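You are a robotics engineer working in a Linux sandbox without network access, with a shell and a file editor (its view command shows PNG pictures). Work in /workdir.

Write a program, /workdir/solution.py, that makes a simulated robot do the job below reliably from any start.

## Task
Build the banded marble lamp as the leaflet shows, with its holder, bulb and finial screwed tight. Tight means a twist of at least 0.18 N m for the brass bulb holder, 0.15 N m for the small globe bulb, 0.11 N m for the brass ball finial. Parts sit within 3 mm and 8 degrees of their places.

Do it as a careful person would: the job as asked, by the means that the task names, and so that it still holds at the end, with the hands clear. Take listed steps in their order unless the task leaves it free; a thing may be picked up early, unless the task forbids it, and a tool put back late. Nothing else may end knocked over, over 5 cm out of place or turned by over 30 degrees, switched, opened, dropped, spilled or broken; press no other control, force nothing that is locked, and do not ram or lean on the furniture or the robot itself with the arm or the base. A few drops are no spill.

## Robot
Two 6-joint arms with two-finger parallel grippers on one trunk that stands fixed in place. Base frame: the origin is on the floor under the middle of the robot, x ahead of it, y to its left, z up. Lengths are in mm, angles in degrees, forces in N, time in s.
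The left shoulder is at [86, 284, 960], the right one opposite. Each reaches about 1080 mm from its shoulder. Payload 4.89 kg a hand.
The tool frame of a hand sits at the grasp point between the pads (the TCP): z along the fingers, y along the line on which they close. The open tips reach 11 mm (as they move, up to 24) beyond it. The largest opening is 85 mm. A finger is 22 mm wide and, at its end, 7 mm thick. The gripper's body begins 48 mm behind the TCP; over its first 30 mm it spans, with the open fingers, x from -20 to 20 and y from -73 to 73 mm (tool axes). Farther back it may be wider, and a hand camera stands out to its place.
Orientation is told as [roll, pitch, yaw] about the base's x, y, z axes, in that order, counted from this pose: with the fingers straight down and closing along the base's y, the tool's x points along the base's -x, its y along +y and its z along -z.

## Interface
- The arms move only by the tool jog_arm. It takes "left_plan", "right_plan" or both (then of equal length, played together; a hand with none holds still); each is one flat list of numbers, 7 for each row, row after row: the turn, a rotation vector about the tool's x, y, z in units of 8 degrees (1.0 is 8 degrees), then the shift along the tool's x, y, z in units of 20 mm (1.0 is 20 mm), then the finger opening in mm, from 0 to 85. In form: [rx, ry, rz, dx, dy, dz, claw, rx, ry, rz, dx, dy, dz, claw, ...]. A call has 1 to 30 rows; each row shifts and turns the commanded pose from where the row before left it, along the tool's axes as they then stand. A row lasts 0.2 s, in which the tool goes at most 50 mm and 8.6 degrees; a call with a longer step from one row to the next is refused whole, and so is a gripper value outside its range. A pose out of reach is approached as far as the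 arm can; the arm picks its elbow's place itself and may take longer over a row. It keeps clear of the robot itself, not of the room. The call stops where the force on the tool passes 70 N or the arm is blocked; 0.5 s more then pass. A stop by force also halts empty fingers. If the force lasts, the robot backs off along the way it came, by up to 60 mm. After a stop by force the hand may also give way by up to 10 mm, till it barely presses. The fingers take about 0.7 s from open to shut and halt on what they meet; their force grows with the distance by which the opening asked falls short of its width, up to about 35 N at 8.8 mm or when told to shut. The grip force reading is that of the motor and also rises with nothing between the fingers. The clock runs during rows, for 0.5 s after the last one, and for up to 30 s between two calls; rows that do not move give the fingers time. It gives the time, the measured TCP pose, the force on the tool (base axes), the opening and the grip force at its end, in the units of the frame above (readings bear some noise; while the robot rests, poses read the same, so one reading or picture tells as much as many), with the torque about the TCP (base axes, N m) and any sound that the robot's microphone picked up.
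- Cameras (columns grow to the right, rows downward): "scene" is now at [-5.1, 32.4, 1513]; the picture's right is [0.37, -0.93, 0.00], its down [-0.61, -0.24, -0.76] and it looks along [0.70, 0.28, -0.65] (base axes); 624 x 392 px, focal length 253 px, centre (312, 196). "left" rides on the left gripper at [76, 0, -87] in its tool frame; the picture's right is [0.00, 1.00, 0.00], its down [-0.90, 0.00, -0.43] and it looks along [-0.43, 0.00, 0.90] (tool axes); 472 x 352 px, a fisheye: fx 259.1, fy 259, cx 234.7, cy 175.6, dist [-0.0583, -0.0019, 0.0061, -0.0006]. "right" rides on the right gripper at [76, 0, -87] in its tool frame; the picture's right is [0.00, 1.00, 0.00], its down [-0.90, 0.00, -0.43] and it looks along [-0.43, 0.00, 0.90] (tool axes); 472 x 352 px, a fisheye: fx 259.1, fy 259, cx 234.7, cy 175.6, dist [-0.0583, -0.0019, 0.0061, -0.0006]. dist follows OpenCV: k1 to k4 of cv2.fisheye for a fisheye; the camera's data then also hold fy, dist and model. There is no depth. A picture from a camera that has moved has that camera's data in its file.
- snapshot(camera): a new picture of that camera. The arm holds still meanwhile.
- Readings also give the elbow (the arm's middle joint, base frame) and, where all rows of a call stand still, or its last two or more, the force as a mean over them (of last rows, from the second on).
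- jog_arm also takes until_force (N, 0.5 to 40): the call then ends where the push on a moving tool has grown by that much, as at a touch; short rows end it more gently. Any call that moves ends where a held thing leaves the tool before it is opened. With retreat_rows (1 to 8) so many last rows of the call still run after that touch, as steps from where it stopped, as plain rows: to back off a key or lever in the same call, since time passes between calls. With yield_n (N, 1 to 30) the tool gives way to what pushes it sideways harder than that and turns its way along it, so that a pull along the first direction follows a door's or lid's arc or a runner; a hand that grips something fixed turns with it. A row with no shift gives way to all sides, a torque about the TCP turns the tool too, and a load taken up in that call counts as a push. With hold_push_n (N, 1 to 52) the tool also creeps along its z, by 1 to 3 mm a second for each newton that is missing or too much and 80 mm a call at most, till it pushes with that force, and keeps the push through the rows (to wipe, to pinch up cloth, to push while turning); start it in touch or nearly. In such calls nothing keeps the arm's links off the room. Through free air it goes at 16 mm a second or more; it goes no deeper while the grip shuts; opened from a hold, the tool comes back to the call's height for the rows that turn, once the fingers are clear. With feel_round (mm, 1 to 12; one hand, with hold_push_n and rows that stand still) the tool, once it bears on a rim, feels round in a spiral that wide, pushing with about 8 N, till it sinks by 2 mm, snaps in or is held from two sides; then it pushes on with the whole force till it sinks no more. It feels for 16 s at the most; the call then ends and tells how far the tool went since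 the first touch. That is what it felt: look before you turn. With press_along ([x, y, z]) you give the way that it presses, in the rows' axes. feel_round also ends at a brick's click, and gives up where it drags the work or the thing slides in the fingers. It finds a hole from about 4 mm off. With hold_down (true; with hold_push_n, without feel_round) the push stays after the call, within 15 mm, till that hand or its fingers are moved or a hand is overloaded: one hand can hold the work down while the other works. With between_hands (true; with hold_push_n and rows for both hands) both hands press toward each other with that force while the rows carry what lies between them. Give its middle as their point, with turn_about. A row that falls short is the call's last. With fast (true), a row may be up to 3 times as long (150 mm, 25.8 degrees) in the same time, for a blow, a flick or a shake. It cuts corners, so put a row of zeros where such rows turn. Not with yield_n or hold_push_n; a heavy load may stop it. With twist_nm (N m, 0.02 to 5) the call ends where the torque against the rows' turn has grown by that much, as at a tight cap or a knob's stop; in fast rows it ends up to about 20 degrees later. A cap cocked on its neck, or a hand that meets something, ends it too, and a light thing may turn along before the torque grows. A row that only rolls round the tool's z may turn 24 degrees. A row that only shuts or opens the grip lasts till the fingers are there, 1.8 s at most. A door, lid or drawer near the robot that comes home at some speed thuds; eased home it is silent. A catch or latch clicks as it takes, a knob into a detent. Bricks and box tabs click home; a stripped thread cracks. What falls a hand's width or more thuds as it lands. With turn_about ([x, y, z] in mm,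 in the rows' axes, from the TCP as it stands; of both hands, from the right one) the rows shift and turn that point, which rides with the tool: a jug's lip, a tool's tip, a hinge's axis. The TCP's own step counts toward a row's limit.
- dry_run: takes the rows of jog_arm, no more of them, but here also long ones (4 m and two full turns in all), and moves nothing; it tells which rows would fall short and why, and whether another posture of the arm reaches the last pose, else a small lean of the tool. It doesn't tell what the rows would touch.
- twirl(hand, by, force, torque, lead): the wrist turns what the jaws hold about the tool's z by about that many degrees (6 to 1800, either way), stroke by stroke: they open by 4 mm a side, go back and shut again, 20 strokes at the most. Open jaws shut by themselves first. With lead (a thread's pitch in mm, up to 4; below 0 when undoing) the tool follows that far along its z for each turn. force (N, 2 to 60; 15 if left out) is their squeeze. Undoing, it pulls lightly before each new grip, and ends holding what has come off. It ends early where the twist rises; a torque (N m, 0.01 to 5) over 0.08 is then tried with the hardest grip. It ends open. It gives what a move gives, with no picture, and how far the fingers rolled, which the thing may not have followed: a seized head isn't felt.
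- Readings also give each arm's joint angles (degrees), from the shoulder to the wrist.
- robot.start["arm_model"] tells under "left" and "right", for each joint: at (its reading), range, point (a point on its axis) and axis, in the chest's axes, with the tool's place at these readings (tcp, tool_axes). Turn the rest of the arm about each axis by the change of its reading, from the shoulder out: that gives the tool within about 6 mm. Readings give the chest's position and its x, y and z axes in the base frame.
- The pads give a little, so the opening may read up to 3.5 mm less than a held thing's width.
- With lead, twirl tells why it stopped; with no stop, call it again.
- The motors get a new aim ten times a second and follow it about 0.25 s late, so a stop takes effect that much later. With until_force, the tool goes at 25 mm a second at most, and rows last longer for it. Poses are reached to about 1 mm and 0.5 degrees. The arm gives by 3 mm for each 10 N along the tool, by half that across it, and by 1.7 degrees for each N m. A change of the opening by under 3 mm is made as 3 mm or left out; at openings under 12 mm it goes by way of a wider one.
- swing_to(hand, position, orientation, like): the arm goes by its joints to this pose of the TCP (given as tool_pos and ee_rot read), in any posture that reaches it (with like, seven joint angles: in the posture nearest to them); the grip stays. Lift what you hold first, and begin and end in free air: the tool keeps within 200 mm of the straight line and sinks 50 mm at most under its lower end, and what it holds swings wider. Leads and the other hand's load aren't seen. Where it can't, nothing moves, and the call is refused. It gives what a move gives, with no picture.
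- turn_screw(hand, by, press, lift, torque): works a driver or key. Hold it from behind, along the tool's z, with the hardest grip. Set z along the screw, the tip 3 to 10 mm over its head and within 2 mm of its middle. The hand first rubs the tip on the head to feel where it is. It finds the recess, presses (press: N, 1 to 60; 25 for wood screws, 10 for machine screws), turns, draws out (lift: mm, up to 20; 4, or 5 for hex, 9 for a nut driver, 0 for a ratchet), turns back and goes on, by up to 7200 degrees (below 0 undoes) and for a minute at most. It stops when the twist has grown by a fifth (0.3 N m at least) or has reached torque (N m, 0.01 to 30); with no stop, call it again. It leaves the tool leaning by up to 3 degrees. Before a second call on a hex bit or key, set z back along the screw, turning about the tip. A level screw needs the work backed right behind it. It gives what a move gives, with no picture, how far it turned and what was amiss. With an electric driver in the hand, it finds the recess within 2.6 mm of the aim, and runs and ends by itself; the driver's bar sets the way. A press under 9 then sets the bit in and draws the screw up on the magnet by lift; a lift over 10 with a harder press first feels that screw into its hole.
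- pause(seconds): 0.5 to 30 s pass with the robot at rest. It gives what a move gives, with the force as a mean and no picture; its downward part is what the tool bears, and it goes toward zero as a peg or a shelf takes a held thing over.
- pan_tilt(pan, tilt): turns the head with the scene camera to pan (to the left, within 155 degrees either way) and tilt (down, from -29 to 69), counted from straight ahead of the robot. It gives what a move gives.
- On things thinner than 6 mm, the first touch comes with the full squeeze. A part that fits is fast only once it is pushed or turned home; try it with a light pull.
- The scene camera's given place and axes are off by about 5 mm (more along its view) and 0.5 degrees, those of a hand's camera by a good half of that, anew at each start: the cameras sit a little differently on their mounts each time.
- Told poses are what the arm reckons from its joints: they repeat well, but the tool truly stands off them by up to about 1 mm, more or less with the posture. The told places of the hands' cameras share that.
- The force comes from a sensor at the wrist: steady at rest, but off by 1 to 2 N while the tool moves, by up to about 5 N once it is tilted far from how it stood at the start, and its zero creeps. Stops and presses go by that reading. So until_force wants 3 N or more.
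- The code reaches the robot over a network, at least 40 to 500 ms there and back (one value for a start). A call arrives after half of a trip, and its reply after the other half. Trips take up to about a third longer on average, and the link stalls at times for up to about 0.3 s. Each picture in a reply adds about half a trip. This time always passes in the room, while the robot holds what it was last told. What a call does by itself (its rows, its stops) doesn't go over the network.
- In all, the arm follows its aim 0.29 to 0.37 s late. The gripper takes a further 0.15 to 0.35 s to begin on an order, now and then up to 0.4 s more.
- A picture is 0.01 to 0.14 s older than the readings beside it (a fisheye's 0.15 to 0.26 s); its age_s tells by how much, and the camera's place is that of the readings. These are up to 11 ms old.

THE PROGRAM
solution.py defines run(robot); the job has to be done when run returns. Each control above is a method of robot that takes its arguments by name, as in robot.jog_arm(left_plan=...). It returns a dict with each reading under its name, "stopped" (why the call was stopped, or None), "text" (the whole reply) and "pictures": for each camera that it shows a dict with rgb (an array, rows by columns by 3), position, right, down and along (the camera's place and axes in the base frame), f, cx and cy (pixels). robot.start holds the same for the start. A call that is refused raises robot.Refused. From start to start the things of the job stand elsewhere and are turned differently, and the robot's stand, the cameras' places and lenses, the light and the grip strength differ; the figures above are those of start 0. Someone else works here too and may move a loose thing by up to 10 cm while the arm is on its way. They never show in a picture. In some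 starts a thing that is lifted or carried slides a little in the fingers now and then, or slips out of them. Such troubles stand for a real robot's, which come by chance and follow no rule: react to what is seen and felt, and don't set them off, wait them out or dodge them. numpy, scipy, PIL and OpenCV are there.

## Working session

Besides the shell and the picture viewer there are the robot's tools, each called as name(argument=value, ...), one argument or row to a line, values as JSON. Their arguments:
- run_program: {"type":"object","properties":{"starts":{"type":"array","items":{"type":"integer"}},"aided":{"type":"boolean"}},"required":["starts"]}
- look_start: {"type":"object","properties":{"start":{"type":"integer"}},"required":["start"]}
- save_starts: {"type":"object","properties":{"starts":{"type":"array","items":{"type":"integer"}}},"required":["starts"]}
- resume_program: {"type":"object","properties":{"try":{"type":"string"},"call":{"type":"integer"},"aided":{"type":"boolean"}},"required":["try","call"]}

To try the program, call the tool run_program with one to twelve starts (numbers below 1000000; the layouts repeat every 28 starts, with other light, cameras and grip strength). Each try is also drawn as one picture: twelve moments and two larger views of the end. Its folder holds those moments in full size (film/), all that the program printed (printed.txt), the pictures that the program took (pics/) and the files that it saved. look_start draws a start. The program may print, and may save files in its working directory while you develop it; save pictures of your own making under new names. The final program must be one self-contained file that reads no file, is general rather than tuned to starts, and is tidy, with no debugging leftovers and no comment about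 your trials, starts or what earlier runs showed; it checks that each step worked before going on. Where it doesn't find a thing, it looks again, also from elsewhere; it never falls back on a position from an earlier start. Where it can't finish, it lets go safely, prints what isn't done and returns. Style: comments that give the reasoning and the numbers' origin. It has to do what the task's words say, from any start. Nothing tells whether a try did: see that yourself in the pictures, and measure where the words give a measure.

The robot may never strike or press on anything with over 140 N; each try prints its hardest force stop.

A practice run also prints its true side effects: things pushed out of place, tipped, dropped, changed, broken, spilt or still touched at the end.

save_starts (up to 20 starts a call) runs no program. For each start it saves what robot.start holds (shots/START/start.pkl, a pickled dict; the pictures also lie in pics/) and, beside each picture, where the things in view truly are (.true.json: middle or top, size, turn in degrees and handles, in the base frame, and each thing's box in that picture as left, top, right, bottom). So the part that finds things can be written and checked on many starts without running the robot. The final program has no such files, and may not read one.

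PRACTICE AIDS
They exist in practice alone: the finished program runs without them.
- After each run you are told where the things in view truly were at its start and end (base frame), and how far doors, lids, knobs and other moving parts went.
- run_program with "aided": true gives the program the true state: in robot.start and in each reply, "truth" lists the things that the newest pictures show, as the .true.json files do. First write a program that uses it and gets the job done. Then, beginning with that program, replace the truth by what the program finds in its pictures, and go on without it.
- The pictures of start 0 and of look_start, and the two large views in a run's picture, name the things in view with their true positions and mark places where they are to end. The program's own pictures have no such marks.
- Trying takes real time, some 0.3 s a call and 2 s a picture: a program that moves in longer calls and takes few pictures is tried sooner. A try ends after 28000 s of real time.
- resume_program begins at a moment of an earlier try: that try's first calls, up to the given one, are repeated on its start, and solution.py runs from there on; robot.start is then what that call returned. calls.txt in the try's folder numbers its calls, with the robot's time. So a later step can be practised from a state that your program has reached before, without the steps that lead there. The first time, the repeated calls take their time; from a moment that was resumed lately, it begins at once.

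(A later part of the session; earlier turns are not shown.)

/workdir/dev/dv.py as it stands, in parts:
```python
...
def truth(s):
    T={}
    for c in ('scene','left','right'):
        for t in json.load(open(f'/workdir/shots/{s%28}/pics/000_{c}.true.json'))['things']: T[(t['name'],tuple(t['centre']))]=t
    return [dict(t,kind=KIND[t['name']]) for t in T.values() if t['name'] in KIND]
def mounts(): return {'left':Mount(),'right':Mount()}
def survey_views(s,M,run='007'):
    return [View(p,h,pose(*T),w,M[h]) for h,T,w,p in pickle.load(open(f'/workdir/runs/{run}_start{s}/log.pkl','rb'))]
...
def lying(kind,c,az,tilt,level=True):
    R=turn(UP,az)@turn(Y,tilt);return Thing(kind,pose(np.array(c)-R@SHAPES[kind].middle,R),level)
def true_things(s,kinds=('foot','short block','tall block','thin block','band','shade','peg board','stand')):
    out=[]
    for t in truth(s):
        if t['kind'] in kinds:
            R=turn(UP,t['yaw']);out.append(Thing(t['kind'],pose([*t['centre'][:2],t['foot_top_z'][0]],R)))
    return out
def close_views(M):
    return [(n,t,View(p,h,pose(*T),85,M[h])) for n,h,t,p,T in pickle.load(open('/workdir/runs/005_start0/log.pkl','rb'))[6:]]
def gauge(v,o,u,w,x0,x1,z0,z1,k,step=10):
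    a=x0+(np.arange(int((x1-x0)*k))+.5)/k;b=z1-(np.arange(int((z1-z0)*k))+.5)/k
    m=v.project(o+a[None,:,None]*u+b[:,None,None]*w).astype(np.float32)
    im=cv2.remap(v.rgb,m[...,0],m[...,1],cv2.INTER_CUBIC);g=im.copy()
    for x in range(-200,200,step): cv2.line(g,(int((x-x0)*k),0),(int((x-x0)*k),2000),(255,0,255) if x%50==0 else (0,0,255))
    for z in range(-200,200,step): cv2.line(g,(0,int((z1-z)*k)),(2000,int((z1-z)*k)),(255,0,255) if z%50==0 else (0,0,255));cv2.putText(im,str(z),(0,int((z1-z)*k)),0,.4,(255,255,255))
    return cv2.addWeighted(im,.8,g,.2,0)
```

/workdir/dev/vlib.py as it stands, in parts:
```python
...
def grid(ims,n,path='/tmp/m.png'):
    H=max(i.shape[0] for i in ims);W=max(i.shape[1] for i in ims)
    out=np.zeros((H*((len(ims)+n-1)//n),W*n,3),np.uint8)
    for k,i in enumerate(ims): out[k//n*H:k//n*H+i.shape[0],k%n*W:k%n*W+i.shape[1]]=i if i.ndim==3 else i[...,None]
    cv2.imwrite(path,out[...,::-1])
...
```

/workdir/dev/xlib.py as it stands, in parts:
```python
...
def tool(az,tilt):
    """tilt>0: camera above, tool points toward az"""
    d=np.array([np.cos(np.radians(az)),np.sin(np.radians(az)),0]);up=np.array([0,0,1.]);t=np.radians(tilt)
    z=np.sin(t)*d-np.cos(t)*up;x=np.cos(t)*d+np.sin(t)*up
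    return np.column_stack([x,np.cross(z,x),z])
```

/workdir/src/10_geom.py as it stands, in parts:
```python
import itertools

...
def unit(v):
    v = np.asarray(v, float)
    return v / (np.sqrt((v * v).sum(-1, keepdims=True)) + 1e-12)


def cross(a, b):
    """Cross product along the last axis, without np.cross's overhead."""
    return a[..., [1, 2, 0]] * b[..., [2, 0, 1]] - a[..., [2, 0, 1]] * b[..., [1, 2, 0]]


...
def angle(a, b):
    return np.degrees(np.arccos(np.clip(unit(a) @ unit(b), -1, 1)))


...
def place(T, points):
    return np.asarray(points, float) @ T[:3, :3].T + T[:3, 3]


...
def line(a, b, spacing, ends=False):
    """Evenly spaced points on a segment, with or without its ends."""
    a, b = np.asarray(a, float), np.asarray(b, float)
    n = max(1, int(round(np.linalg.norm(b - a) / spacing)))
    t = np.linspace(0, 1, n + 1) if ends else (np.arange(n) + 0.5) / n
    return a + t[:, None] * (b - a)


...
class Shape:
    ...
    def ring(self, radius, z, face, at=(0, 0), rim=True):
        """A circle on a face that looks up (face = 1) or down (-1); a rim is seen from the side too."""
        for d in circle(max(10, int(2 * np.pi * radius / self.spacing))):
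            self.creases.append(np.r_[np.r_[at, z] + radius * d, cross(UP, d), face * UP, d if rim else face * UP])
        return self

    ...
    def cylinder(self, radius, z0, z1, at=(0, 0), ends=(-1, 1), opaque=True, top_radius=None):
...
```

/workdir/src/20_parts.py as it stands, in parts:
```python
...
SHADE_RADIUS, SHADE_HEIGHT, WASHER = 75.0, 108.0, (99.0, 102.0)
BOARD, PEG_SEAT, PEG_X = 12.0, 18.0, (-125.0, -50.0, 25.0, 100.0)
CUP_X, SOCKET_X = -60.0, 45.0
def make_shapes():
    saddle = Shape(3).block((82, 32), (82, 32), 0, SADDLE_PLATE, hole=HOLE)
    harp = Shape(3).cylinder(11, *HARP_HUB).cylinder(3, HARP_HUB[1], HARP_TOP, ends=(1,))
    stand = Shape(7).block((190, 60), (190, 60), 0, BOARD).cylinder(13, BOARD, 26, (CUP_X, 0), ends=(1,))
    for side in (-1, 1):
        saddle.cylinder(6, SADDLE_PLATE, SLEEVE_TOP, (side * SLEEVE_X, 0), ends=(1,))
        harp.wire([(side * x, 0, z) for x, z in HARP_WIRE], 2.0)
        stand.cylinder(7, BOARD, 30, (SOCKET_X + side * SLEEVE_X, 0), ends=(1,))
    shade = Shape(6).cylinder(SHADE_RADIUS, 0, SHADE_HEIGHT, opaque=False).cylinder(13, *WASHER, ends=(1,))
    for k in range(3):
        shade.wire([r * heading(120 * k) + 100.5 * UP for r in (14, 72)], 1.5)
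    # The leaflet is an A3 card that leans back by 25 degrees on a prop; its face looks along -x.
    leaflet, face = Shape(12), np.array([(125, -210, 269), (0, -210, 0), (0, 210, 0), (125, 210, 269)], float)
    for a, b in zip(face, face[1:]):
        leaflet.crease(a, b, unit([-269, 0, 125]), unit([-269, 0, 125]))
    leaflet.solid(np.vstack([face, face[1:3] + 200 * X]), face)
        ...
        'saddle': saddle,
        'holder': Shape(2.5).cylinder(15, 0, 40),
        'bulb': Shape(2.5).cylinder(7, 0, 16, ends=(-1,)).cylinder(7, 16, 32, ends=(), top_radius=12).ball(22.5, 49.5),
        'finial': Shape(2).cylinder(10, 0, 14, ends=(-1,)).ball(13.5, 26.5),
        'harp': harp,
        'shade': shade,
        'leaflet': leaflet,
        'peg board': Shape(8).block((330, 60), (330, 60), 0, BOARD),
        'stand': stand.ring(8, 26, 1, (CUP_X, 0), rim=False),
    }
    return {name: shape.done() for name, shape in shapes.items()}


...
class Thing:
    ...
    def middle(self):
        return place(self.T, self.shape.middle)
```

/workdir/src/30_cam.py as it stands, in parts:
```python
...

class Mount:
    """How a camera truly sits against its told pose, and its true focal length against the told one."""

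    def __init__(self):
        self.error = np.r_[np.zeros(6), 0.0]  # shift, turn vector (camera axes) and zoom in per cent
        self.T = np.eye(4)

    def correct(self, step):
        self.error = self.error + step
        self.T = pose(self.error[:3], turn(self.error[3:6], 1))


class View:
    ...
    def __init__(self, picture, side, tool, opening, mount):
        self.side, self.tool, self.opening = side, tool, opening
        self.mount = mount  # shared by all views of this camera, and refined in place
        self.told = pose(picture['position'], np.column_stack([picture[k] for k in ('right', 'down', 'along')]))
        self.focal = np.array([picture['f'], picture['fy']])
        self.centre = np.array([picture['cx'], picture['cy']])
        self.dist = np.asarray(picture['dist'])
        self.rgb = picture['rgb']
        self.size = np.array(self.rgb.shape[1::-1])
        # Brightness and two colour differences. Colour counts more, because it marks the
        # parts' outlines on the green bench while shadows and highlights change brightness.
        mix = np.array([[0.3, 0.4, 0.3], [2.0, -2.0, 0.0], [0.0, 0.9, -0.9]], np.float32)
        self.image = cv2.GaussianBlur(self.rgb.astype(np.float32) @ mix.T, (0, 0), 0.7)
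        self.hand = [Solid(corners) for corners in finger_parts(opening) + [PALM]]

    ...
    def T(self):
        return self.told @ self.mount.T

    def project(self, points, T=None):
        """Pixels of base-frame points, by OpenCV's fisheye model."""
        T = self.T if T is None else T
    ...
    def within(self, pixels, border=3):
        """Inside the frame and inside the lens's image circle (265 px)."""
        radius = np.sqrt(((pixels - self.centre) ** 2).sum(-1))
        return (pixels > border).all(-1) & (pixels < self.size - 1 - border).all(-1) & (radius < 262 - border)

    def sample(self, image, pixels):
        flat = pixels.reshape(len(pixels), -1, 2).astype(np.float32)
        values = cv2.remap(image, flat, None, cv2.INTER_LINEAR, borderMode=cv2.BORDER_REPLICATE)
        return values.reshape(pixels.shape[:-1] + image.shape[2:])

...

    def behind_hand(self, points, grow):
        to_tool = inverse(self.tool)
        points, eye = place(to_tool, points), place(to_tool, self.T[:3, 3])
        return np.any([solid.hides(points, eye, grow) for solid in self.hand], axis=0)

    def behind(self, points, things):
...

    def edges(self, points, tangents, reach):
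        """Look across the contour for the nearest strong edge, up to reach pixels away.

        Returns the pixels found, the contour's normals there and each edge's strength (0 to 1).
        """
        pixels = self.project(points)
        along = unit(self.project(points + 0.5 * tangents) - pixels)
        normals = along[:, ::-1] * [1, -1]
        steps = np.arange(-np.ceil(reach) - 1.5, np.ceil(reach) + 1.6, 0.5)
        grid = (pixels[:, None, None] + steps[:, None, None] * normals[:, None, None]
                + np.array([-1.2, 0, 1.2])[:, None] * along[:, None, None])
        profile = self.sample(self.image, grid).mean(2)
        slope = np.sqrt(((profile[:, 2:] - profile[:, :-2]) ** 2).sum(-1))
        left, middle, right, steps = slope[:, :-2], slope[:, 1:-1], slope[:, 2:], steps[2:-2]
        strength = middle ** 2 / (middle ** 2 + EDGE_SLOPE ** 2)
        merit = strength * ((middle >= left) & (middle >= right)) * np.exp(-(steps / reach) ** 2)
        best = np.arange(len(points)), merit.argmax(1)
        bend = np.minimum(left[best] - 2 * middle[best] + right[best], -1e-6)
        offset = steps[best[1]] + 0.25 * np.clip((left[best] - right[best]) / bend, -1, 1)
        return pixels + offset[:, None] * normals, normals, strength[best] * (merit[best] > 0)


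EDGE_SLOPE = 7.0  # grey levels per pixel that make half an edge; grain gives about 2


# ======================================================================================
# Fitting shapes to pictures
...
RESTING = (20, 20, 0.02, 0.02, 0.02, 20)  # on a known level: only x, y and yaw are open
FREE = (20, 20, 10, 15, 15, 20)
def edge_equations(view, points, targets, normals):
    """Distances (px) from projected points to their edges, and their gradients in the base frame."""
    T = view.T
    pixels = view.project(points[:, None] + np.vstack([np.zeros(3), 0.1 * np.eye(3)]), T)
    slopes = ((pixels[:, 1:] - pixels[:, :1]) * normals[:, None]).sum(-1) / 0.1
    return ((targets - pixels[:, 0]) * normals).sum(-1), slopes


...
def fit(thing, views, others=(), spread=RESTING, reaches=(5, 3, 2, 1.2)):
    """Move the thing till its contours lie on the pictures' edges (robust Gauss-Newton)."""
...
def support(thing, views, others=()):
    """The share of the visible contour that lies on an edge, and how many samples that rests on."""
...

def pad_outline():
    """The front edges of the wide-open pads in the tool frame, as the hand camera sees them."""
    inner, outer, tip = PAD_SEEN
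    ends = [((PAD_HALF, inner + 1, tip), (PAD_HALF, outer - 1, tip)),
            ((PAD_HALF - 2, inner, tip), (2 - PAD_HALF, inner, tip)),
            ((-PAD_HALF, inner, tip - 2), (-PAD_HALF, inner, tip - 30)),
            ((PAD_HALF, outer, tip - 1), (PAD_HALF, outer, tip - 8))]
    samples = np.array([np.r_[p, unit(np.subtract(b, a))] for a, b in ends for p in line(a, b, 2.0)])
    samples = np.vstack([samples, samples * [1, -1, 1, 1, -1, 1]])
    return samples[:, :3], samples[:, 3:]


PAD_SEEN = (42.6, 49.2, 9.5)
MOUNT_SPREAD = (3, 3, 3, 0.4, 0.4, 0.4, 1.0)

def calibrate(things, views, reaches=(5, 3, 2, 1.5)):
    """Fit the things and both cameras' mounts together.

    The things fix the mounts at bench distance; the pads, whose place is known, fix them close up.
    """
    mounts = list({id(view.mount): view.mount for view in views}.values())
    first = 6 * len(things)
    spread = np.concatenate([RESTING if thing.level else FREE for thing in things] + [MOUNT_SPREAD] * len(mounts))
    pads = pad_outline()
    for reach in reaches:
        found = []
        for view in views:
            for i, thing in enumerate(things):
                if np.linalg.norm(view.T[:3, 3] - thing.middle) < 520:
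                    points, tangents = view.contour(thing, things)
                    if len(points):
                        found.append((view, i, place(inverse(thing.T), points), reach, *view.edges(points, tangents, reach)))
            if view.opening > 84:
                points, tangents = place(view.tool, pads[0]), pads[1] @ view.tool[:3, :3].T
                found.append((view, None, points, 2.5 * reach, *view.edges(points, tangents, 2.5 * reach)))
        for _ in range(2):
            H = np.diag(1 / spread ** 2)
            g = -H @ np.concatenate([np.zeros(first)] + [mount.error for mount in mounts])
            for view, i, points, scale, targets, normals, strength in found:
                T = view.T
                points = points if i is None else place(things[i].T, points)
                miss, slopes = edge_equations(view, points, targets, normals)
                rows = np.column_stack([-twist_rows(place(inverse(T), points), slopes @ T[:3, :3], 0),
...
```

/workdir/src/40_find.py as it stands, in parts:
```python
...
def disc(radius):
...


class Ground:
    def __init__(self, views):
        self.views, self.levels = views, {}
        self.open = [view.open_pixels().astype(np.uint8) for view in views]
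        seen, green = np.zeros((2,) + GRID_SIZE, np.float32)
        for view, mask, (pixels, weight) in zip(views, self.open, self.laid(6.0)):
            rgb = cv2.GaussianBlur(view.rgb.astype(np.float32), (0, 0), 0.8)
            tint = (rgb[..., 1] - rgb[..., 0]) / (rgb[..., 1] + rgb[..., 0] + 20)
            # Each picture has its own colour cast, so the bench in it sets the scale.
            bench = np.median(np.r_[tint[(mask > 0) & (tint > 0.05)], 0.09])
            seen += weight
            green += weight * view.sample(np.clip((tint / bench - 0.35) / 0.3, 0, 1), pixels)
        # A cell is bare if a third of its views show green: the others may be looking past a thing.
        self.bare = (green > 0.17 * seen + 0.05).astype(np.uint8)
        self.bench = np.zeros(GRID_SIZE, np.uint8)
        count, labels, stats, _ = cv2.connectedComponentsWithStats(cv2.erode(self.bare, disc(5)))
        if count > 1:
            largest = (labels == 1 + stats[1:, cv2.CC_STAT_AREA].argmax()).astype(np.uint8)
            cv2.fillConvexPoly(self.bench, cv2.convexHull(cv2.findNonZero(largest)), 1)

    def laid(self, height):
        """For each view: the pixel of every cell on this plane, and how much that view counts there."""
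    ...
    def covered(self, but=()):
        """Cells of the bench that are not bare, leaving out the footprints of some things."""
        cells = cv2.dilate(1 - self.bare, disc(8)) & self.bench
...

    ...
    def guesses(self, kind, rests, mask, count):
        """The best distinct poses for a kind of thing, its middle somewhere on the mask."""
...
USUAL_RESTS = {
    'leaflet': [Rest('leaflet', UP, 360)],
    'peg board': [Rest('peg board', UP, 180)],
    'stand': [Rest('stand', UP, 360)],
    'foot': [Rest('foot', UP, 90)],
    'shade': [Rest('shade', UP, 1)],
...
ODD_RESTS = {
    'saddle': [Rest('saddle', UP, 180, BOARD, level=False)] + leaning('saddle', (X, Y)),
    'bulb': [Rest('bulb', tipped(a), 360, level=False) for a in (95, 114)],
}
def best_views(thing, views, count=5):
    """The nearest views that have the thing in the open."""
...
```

View /tmp/m.png

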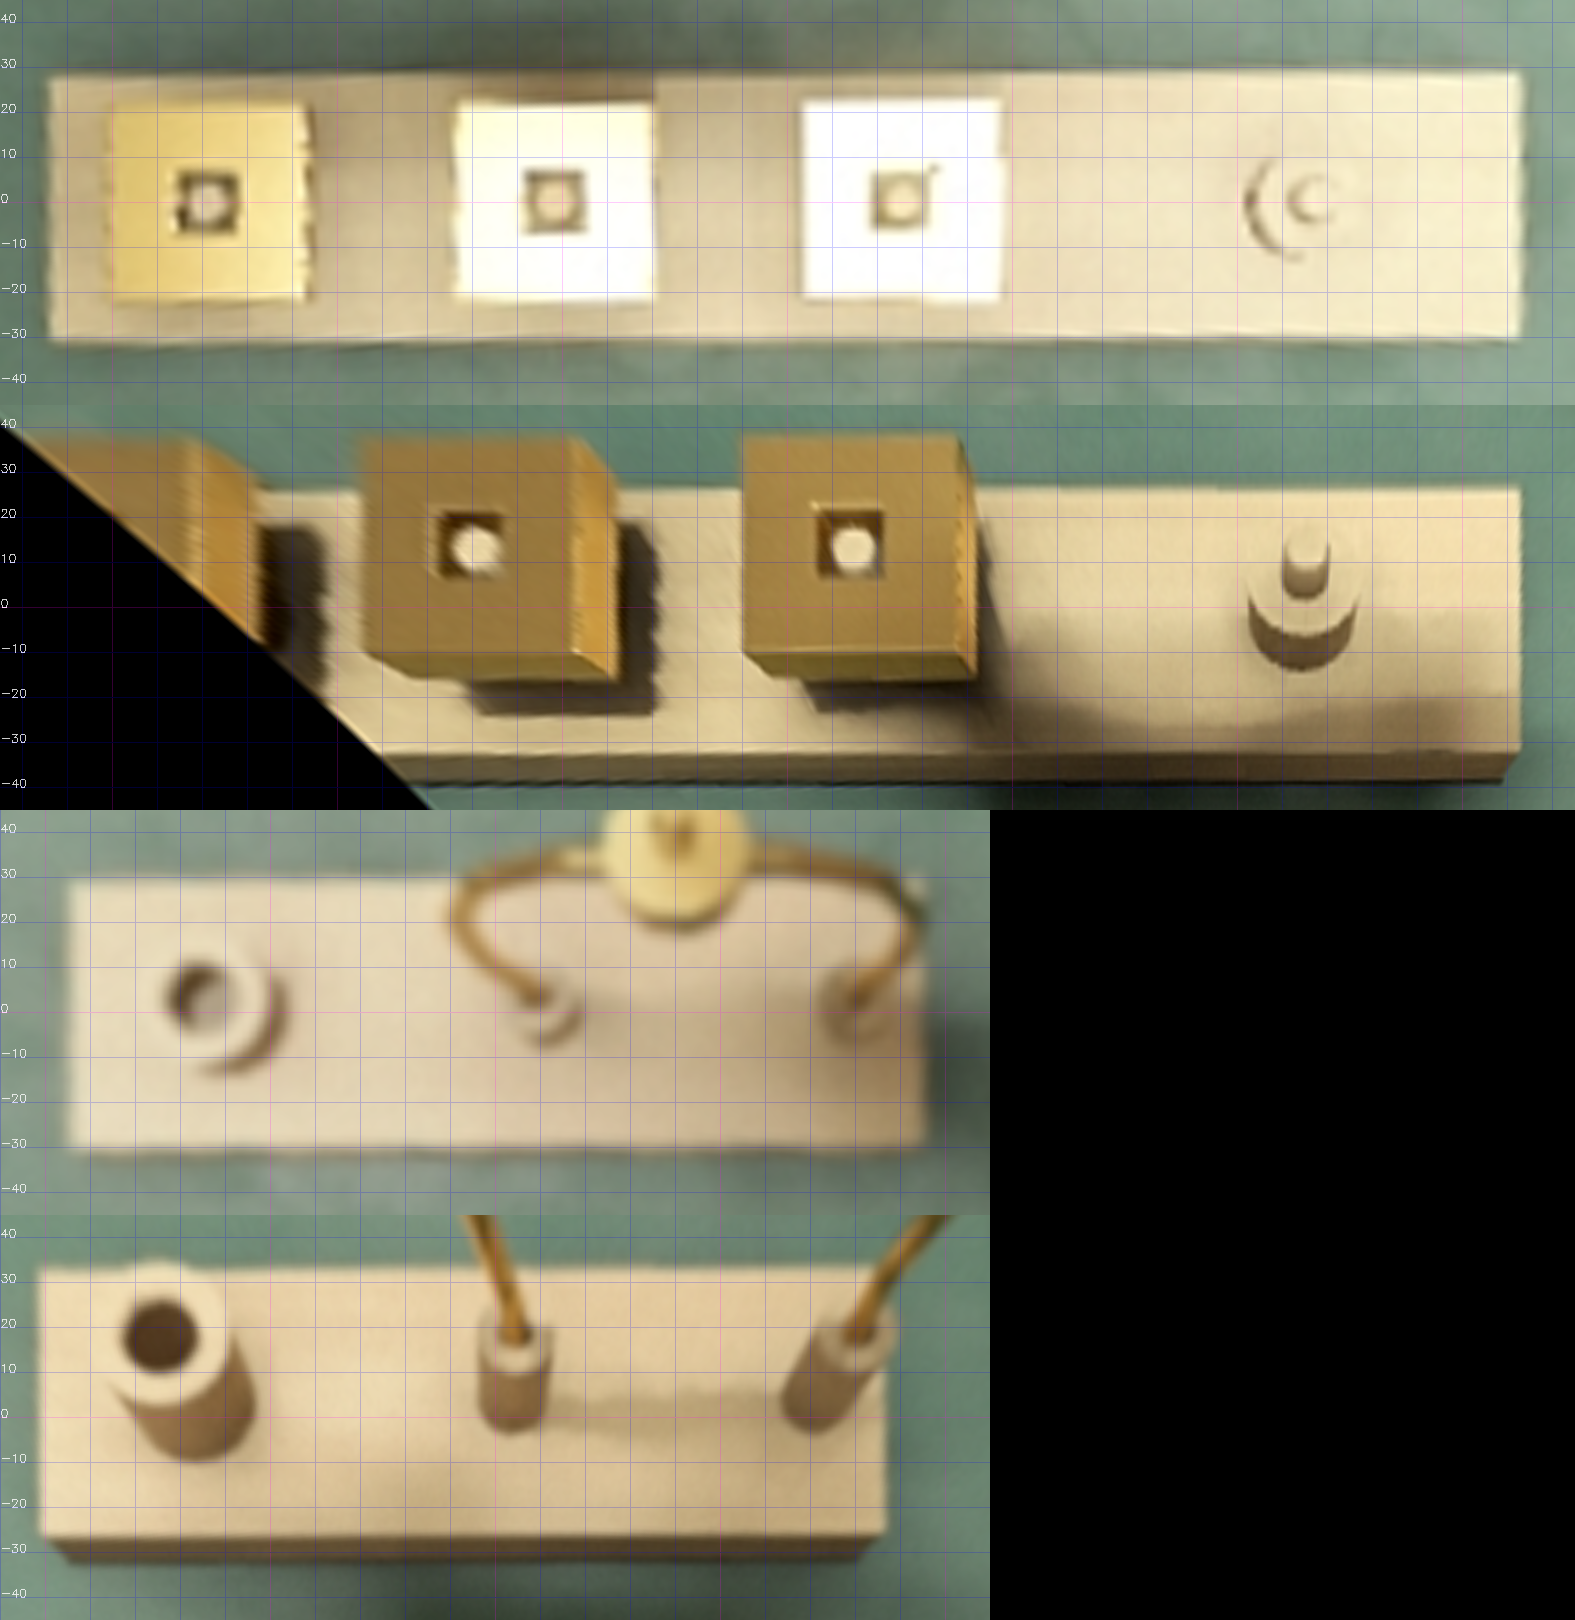

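```bash
cd /workdir/dev; python3 - <<'E'
s=open('/workdir/src/20_parts.py').read()
s=s.replace("BOARD, PEG_SEAT, PEG_X = 12.0, 18.0, (-125.0, -50.0, 25.0, 100.0)","BOARD, PEG_SEAT = 8.0, 18.0")
s=s.replace("cylinder(13, BOARD, 26, (CUP_X, 0), ends=(1,))","cylinder(13.5, BOARD, 30, (CUP_X, 0), ends=(1,))").replace("stand.ring(8, 26, 1","stand.ring(7.3, 30, 1").replace("stand.cylinder(7, BOARD, 30,","stand.cylinder(7, BOARD, 26,")
open('/workdir/src/20_parts.py','w').write(s)
s=open('/workdir/src/30_cam.py').read()
s=s.replace("def edges(self, points, tangents, reach):","def edges(self, points, tangents, reach, half=EDGE_SLOPE):").replace("(middle ** 2 + EDGE_SLOPE ** 2)","(middle ** 2 + half ** 2)")
s=s.replace("EDGE_SLOPE = 7.0  # grey levels per pixel that make half an edge; grain gives about 2\n\n\n","").replace("class Mount:","EDGE_SLOPE = 7.0  # grey levels per pixel that make half an edge; grain gives about 2\n\n\nclass Mount:")
s=s.replace("view.edges(points, tangents, 2.5 * reach)","view.edges(points, tangents, 2.5 * reach, 60)")
open('/workdir/src/30_cam.py','w').write(s)
E
cat > t9.py <<'E'
from dv import *
P,Tn=pad_outline();E=[];n=len(P)//2
for s in range(12):
    M=mounts();V=survey_views(s,M);TH=true_things(s)
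    for v in V: v.opening=84
    calibrate(TH,V,(5,4,3,2,1.5))
    sup=[support(t,V,TH)[0] for t in TH]
    print(s,M['left'].error,M['right'].error,np.mean(sup).round(2),np.min(sup).round(2),np.median([(t.middle-u.middle)[:2] for t,u in zip(TH,true_things(s))],0))
    for h in M:
        m=[]
        for v in V:
          if v.side==h:
            pts=place(v.tool,P);tg,nm,st=v.edges(pts,Tn@v.tool[:3,:3].T,8,60)
            miss,sl=edge_equations(v,pts,tg,nm);sl=sl@v.tool[:3,:3];m.append(miss)
        E.append(np.median(m,0))
E=np.array(E)
for a,b in((0,2),(2,11),(11,25),(25,29)): print(a,b,E[:,a:b].mean().round(2),E[:,n+a:n+b].mean().round(2),E[:,a:b].mean(1).std().round(2),sl[a],sl[n+a])
print(E.mean(0)[:n],E.mean(0)[n:])
E
python3 t9.py
```

```text
0 [-2.63 -0.7  -2.97 -0.03  0.06  0.26  0.56] [-0.3   0.42  6.72  0.09  0.17  0.16 -0.2 ] 0.73 0.54 [-0.83  0.46]
1 [ 1.04 -1.4   0.44  0.11  0.17  0.03  0.89] [ 0.2   0.8  -1.54 -0.2   0.12  0.13  0.11] 0.73 0.59 [-1.07 -0.  ]
2 [-0.5  -3.42 -2.11  0.04  0.22 -0.11  0.52] [ 0.22 -1.36  0.88 -0.31  0.2   0.33 -0.37] 0.71 0.58 [0.09 0.18]
3 [-1.51 -4.58 -3.48 -0.24  0.2  -0.24  0.71] [-0.42 -0.33 -1.8  -0.35 -0.1   0.04  0.4 ] 0.68 0.52 [-0.22  0.33]
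4 [-0.41 -1.33  2.8   0.04  0.31  0.15  0.28] [-1.86 -0.96 -5.61 -0.07  0.16 -0.12  0.59] 0.7 0.55 [-0.75  1.67]
5 [ 2.82  0.16  6.37 -0.14  0.31 -0.06  0.55] [-1.34 -0.52 -1.92 -0.12  0.41 -0.09  0.42] 0.7 0.59 [ 0.46 -0.97]
6 [ 2.25 -0.38 -1.82 -0.38  0.16  0.19  0.09] [-0.12 -0.62  0.98  0.04  0.24 -0.03  0.13] 0.69 0.46 [-0.92  0.04]
7 [ 1.06  2.77 -1.4   0.17  0.26 -0.3   0.46] [ 4.31  1.59 -4.74  0.02 -0.3  -0.11  0.53] 0.72 0.62 [-0.02  0.39]
8 [ 1.13  1.03  2.45 -0.01 -0.01 -0.11  0.55] [ 3.19 -0.57 -3.2   0.09  0.48  0.23 -0.32] 0.72 0.57 [-0.12  0.24]
9 [-4.36  3.44 -1.51 -0.19  0.26  0.07  0.48] [1.1  0.55 2.76 0.44 0.05 0.   0.45] 0.66 0.54 [ 0.11 -0.37]
10 [ 1.17  1.47 -3.86 -0.    0.36  0.11  0.42] [-1.69  1.35  2.19  0.41 -0.1  -0.06 -0.1 ] 0.75 0.61 [-0.83 -1.02]
11 [-0.83 -1.77  0.63 -0.27 -0.19  0.23  0.52] [ 2.99 -5.48  1.59 -0.31  0.31  0.46  0.91] 0.73 0.58 [ 0.1  -0.14]
0 2 -1.9 1.65 2.08 [ 1.71 -0.    1.29] [-1.68 -0.   -1.27]
2 11 -0.73 0.76 1.37 [-0.    1.91 -0.81] [0.   1.79 0.91]
11 25 0.63 -0.75 1.0 [ 0.77  1.83 -0.  ] [-0.88  1.74  0.  ]
25 29 -0.31 0.58 1.35 [ 1.17  1.79 -0.  ] [-1.26  1.66  0.  ]
[-2.   -1.81 -0.67 -0.85 -0.89 -0.88 -0.88 -0.85 -0.84 -0.63 -0.11  0.73  0.62  0.59  0.6   0.6   0.58  0.59  0.63  0.63  0.65  0.62  0.65  0.67  0.66 -1.97  0.09  0.25  0.39] [ 1.72  1.58  0.78  0.92  0.88  0.93  0.93  0.88  0.81  0.61  0.06 -0.79 -0.74 -0.72 -0.71 -0.72 -0.72 -0.74 -0.72 -0.76 -0.77 -0.75 -0.77 -0.77 -0.82  1.74  0.4   0.1   0.09]
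```

```bash
cd /workdir/dev; python3 - <<'E'
s=open('/workdir/src/30_cam.py').read()
a=s.index('def pad_outline');b=s.index('MOUNT_SPREAD =')
s=s[:a]+'''def pad_outline():
    """The front edges of the wide-open pads in the tool frame, where a true camera shows them."""
    near, far, inner, outer, tip = 10.0, -9.0, 42.1, 49.9, 9.5
    ends = [((near, inner + 1.5, tip), (near, outer - 0.5, tip)),
            ((near - 2, inner, tip), (far + 2, inner, tip)),
            ((far, inner, tip - 2), (far, inner, tip - 28)),
            ((near, outer, tip - 2), (near, outer, tip - 8))]
    samples = np.array([np.r_[p, unit(np.subtract(b, a))] for a, b in ends for p in line(a, b, 1.5)])
    samples = np.vstack([samples, samples * [1, -1, 1, 1, -1, 1]])
    return samples[:, :3], samples[:, 3:]


'''+s[b:]
s=s.replace("(3, 3, 3, 0.4, 0.4, 0.4, 1.0)","(3, 3, 3, 0.3, 0.3, 0.3, 0.4)")
s=s.replace("""    spread = np.concatenate([RESTING""","""    spread = np.concatenate([RESTING""")
s=s.replace("""        self.hand = [Solid""","""        rgb = cv2.GaussianBlur(self.rgb.astype(np.float32), (0, 0), 0.8)
        self.hand = [Solid""") if 0 else s
s=s.replace("""    def behind_hand(self""","""    @functools.cached_property
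    def green(self):
        \"\"\"1 where a pixel shows the bench, lit or shaded, and 0 elsewhere.\"\"\"
        rgb = cv2.GaussianBlur(self.rgb.astype(np.float32), (0, 0), 0.8)
        tint = (rgb[..., 1] - rgb[..., 0]) / (rgb[..., 1] + rgb[..., 0] + 20)
        # Each picture has its own colour cast, so the bench in it sets the scale.
        bench = np.median(np.r_[tint[(tint > 0.05) & (rgb[..., 1] > 60)], 0.09])
        return np.clip((tint / np.float32(bench) - 0.35) / 0.3, 0, 1)

    def behind_hand(self""")
open('/workdir/src/30_cam.py','w').write(s)
s=open('/workdir/src/10_geom.py').read().replace("import itertools","import functools\nimport itertools")
open('/workdir/src/10_geom.py','w').write(s)
s=open('/workdir/src/40_find.py').read()
a=s.index("        for view, mask, (pixels, weight) in zip(views");b=s.index("        # A cell is bare")
s=s[:a]+"""        for view, (pixels, weight) in zip(views, self.laid(6.0)):
            seen += weight
            green += weight * view.sample(view.green, pixels)
"""+s[b:]
s+='''def looks(thing, views, others=()):
    """Over the thing's visible area: the share of bench green, and how yellow it is."""
    green, yellow = [], []
    for view in views:
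        points = place(thing.T, thing.shape.core)
        points = points[view.within(view.project(points))]
        points = points[~view.behind_hand(points, 2) & ~view.behind(points, [t for t in others if t is not thing])]
        if len(points):
            pixels = view.project(points)
            red, _, blue = view.sample(view.rgb, pixels).astype(float).T
            green += list(view.sample(view.green, pixels))
            yellow += list((red - blue) / (red + blue + 20))
    return (np.mean(green), np.mean(yellow)) if green else (0.0, 0.0)


'''
open('/workdir/src/40_find.py','w').write(s)
s=open('/workdir/src/10_geom.py').read()
s=s.replace("""        return self

    def distance(self, points):
        return np.min""","""        # Points well inside the outline, whichever way the thing is seen.
        core = np.vstack([s.middle + 0.7 * (s.corners - s.middle) for s in self.opaque if s.radius > self.radius / 3] or [self.skin])
        self.core = core[::max(1, len(core) // 24)]
        return self

    def distance(self, points):
        return np.min""")
open('/workdir/src/10_geom.py','w').write(s)
E
cat > t6.py <<'E'
from dv import *
rec=[]
for s in map(int,sys.argv[1:]):
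    M=mounts();V=survey_views(s,M);t0=time.time();calibrate([],V,(5,4,2));e0=[m.error for m in M.values()];G=Ground(V);TR=truth(s)
    big=[]
    for k,R in USUAL_RESTS.items():
        mask=G.covered([b for b in big if k not in('band','saddle') or b.kind in('leaflet','foot','shade')])
        if k in('leaflet','shade'): mask=cv2.dilate(mask,disc(70))
        if SHAPES[k].radius>70: mask[::2]=0;mask[:,::2]=0
        g=G.guesses(k,R+ODD_RESTS.get(k,[]),mask,1 if k=='leaflet' else 3 if SHAPES[k].radius>70 else 6)
        for t in g:
            vs=best_views(t,V);sup,n=fit(t,vs,big,RESTING if t.level else FREE)
            e=min([np.linalg.norm(t.middle-a['centre']) for a in TR if a['kind']==k]+[999])
            rec.append((s,k,t.score,sup,n,*looks(t,vs,big),e))
        if SHAPES[k].radius>70: big.append(g[0])
        if k=='shade': calibrate(big[1:],V,(3,2))
    print(s,round(time.time()-t0),*[m.error for m in M.values()],*[m.error-e for m,e in zip(M.values(),e0)][:1])
pickle.dump(rec,open(f'/tmp/rec{sys.argv[1]}.pkl','wb'))
E
export OMP_NUM_THREADS=1 OPENBLAS_NUM_THREADS=1; python3 t6.py 0 1 2 3 4 5 & python3 t6.py 6 7 8 9 10 11; wait
cat > t6b.py <<'E'
from dv import *
rec=pickle.load(open('/tmp/rec0.pkl','rb'))+pickle.load(open('/tmp/rec6.pkl','rb'))
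for k in USUAL_RESTS:
    r=[x for x in rec if x[1]==k];tr=np.array([x[2:] for x in r if x[-1]<4]);fa=np.array([x[2:] for x in r if x[-1]>=12]).reshape(-1,6)
    cnt=[sum(1 for x in r if x[0]==s and x[-1]<4) for s in range(12)]
    print(k,cnt)
    if len(tr): print('   true min',tr.min(0),'max',tr.max(0))
    if len(fa): print('   false top',*fa[np.argsort(-fa[:,1])[:3]])
E
python3 t6b.py
```

```text
0 19 [-3.43 -1.47 -1.78 -0.09  0.13  0.25  0.52] [ 0.24 -0.55  3.37 -0.05  0.07  0.12  0.62] [-0.39  0.21 -0.6   0.1   0.16 -0.06  0.48]
1 17 [ 1.42 -1.51  3.47  0.18  0.1   0.03  0.45] [ 0.68  2.9  -2.87  0.1   0.05  0.01  0.44] [-0.12  0.4  -0.57  0.23  0.07  0.03  0.32]
2 14 [-0.16 -3.7  -0.81  0.1   0.17 -0.12  0.45] [ 0.62  0.05 -3.83 -0.11  0.13  0.17  0.66] [-0.37  0.22 -0.61  0.14  0.17 -0.01  0.43]
3 13 [-0.65 -4.25 -0.63 -0.07  0.09 -0.28  0.27] [-0.72  0.28 -3.5  -0.23 -0.05  0.02  0.66] [-0.31 -0.21 -0.25 -0.09  0.14  0.    0.22]
4 13 [-0.42 -1.4   2.69  0.13  0.29  0.18  0.48] [-2.1   1.65 -5.26  0.28  0.16 -0.2   0.49] [-0.47  0.41 -0.52  0.24  0.18 -0.1   0.36]
5 12 [ 2.62 -0.6   7.6  -0.08  0.37 -0.01  0.68] [-0.93 -0.59 -1.9  -0.11  0.32 -0.14  0.4 ] [-0.31 -0.02 -0.52  0.01  0.19  0.1   0.43]
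6 21 [ 3.63 -0.12 -0.99 -0.24 -0.03  0.08  0.22] [-0.3   1.37 -0.62  0.27  0.22 -0.09  0.42] [ 0.21 -0.24 -0.21 -0.12 -0.09  0.05  0.19]
7 17 [ 1.    2.07 -0.46  0.18  0.26 -0.28  0.37] [ 3.59  0.31 -4.38 -0.12 -0.19 -0.14  0.51] [-0.45  0.64 -0.57  0.34  0.22  0.01  0.31]
8 15 [ 0.53 -0.03  4.71 -0.1  -0.01 -0.12  0.31] [ 2.04 -1.27 -6.14 -0.03  0.53  0.19  0.43] [ 0.06  0.15 -0.24  0.09 -0.02  0.02  0.15]
9 14 [-3.48  3.79  0.04 -0.03  0.14  0.04  0.37] [ 1.27 -0.79  1.87  0.29  0.02 -0.04  0.68] [-0.47  0.17 -0.48  0.09  0.19 -0.07  0.34]
10 12 [ 1.08  0.49 -2.62 -0.02  0.37  0.13  0.42] [-2.43 -0.05 -1.95  0.23 -0.01 -0.07  0.71] [-0.37  0.19 -0.6   0.12  0.17  0.01  0.45]
11 12 [-0.4  -1.73  1.89 -0.13 -0.28  0.21  0.37] [ 3.71 -3.04  1.98  0.12  0.16  0.39  0.76] [ 0.47 -0.06 -0.27 -0.02 -0.17  0.12  0.23]
leaflet [0, 0, 0, 0, 0, 0, 0, 0, 0, 0, 0, 0]
   false top [  0.78   0.85 182.     0.     0.09 999.  ] [  0.74   0.85  92.     0.     0.09 999.  ] [  0.76   0.84 161.     0.     0.1  999.  ]
peg board [0, 0, 0, 0, 0, 0, 0, 0, 0, 0, 0, 0]
   false top [  0.66   0.72 546.     0.     0.16  31.67] [  0.68   0.71 574.     0.     0.13  25.05] [  0.7    0.71 652.     0.     0.14  24.47]
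stand [2, 2, 2, 2, 2, 2, 2, 2, 2, 2, 2, 2]
   true min [  0.46   0.45 696.     0.     0.12   0.37] max [  0.65   0.74 785.     0.     0.19   3.09]
   false top [  0.43   0.58 764.     0.     0.17  20.39] [  0.45   0.57 717.     0.     0.16  20.34] [  0.44   0.52 784.     0.     0.18  21.32]
foot [2, 2, 2, 2, 2, 1, 1, 1, 2, 2, 2, 1]
   true min [   0.33    0.59 1263.      0.      0.09    0.53] max [   0.68    0.75 1407.      0.01    0.13    2.56]
   false top [   0.28    0.4  1352.      0.08    0.06   12.36] [   0.27    0.33 1362.      0.13    0.02   12.23] [   0.27    0.3  1255.      0.26    0.04   22.35]
shade [1, 1, 1, 1, 1, 1, 1, 1, 1, 1, 1, 1]
   true min [  0.4    0.46 860.     0.01   0.09   0.38] max [   0.64    0.7  1020.      0.11    0.15    2.99]
   false top [  0.2    0.23 969.     0.59   0.05  89.22] [  0.16   0.22 898.     0.34   0.08  93.92] [   0.16    0.21 1002.      0.2     0.15   16.74]
short block [1, 2, 2, 2, 2, 2, 1, 2, 2, 2, 1, 2]
   true min [  0.2    0.7  691.     0.    -0.02   0.06] max [  0.4    0.81 725.     0.     0.04   2.06]
   false top [  0.17   0.39 725.     0.28  -0.01  12.28] [  0.19   0.38 725.     0.32  -0.01  15.1 ] [  0.16   0.36 695.     0.29   0.03  25.02]
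tall block [1, 2, 1, 1, 2, 1, 1, 1, 2, 1, 1, 1]
   true min [  0.4    0.65 508.     0.    -0.02   0.46] max [  0.79   0.8  774.     0.     0.04   2.5 ]
   false top [  0.19   0.36 691.     0.33   0.01  18.17] [  0.3    0.35 524.     0.34  -0.    19.73] [  0.2    0.35 660.     0.3    0.02  19.51]
thin block [3, 4, 4, 2, 2, 4, 3, 3, 2, 3, 4, 2]
   true min [  0.27   0.45 420.     0.    -0.02   0.29] max [  0.82   0.85 530.     0.     0.16   2.13]
   false top [  0.31   0.44 424.     0.18   0.18 232.42] [  0.3    0.44 424.     0.18   0.18 232.48] [  0.35   0.42 496.     0.     0.03 113.36]
band [4, 4, 3, 4, 3, 3, 3, 3, 3, 3, 3, 4]
   true min [  0.43   0.52 358.     0.     0.16   0.2 ] max [  0.68   0.71 530.     0.     0.26   2.62]
   false top [  0.66   0.71 473.     0.     0.03 168.28] [  0.63   0.69 432.     0.    -0.01 109.23] [  0.66   0.69 432.     0.    -0.01 109.28]
saddle [2, 1, 2, 2, 2, 2, 2, 2, 2, 2, 2, 2]
   true min [  0.42   0.7  717.     0.     0.08   0.51] max [  0.62   0.81 892.     0.     0.36   3.9 ]
   false top [  0.36   0.53 427.     0.     0.   717.92] [  0.36   0.52 882.     0.     0.27  12.22] [  0.36   0.52 343.     0.     0.   752.5 ]
holder [1, 1, 2, 1, 1, 1, 2, 1, 1, 1, 1, 1]
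   true min [  0.54   0.61 345.     0.     0.27   0.35] max [  0.6    0.75 409.     0.01   0.32   1.94]
   false top [  0.39   0.6  360.     0.     0.11 210.39] [  0.35   0.59 407.     0.     0.24 312.53] [  0.41   0.57 408.     0.     0.34 423.99]
bulb [0, 0, 0, 0, 0, 0, 1, 1, 0, 0, 1, 0]
   true min [  0.47   0.67 295.     0.     0.02   2.04] max [  0.61   0.71 352.     0.     0.03   3.97]
   false top [  0.56   0.61 347.     0.05   0.05  19.7 ] [  0.53   0.59 355.     0.14  -0.02  20.5 ] [  0.43   0.56 345.     0.12   0.01  25.15]
finial [1, 1, 1, 2, 2, 1, 2, 2, 2, 1, 1, 1]
   true min [  0.4    0.41 332.     0.     0.24   0.21] max [  0.56   0.66 378.     0.03   0.36   3.97]
   false top [  0.41   0.58 362.     0.     0.02 600.04] [  0.42   0.56 379.     0.     0.01 530.  ] [  0.4    0.56 351.     0.    -0.01 178.44]
```

```bash
cd /workdir/dev; cat > t10.py <<'E'
from dv import *
M=mounts();V=survey_views(0,M);C=close_views(M);TH=true_things(0)
calibrate([],V,(5,4,2));calibrate(TH,V+[c[2] for c in C[:-1]]);print([m.error for m in M.values()])
pickle.dump({h:M[h].error for h in M},open('m0.pkl','wb'))
L=[lying('bulb',(799,-14,759),160,78,False),lying('finial',(839,190,752),-57,83,False),lying('holder',(671,26,755),39,90)]
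ims=[]
for t,idx in zip(L,([13],[6,7],[11,12])):
    vs=[C[i][2] for i in idx]+best_views(t,V,4)
    print(t.kind,fit(t,vs,TH,FREE if not t.level else RESTING,(6,5,4,3,2,1.2)),t.middle,t.T[:3,2],angle(t.T[:3,2],UP))
    for v in vs[:3]:
        w=t.T[:3,2];u=unit(cross(t.T[:3,3]-v.T[:3,3],w));k=430/(2*t.shape.middle[2]+20)
        ims.append(gauge(v,t.T[:3,3],u,w,-(t.shape.middle[2]+10),t.shape.middle[2]+10,-10,2*t.shape.middle[2]+10,k,5))
grid(ims,3)
E
python3 t10.py
```

```text
[array([-3.22, -1.78, -1.35, -0.18,  0.11,  0.29,  0.3 ]), array([-0.17, -0.67,  3.84, -0.06,  0.17,  0.23,  0.3 ])]
bulb (np.float64(0.641976910682467), 369) [799.06 -13.02 755.8 ] [-0.9   0.26  0.34] 70.02050082717373
finial (np.float64(0.6208152510886903), 411) [838.36 191.1  752.59] [ 0.52 -0.84  0.15] 81.47929779410167
holder (np.float64(0.5864762841862193), 439) [670.73  26.47 755.  ] [ 0.78  0.62 -0.  ] 90.00015004757407
```

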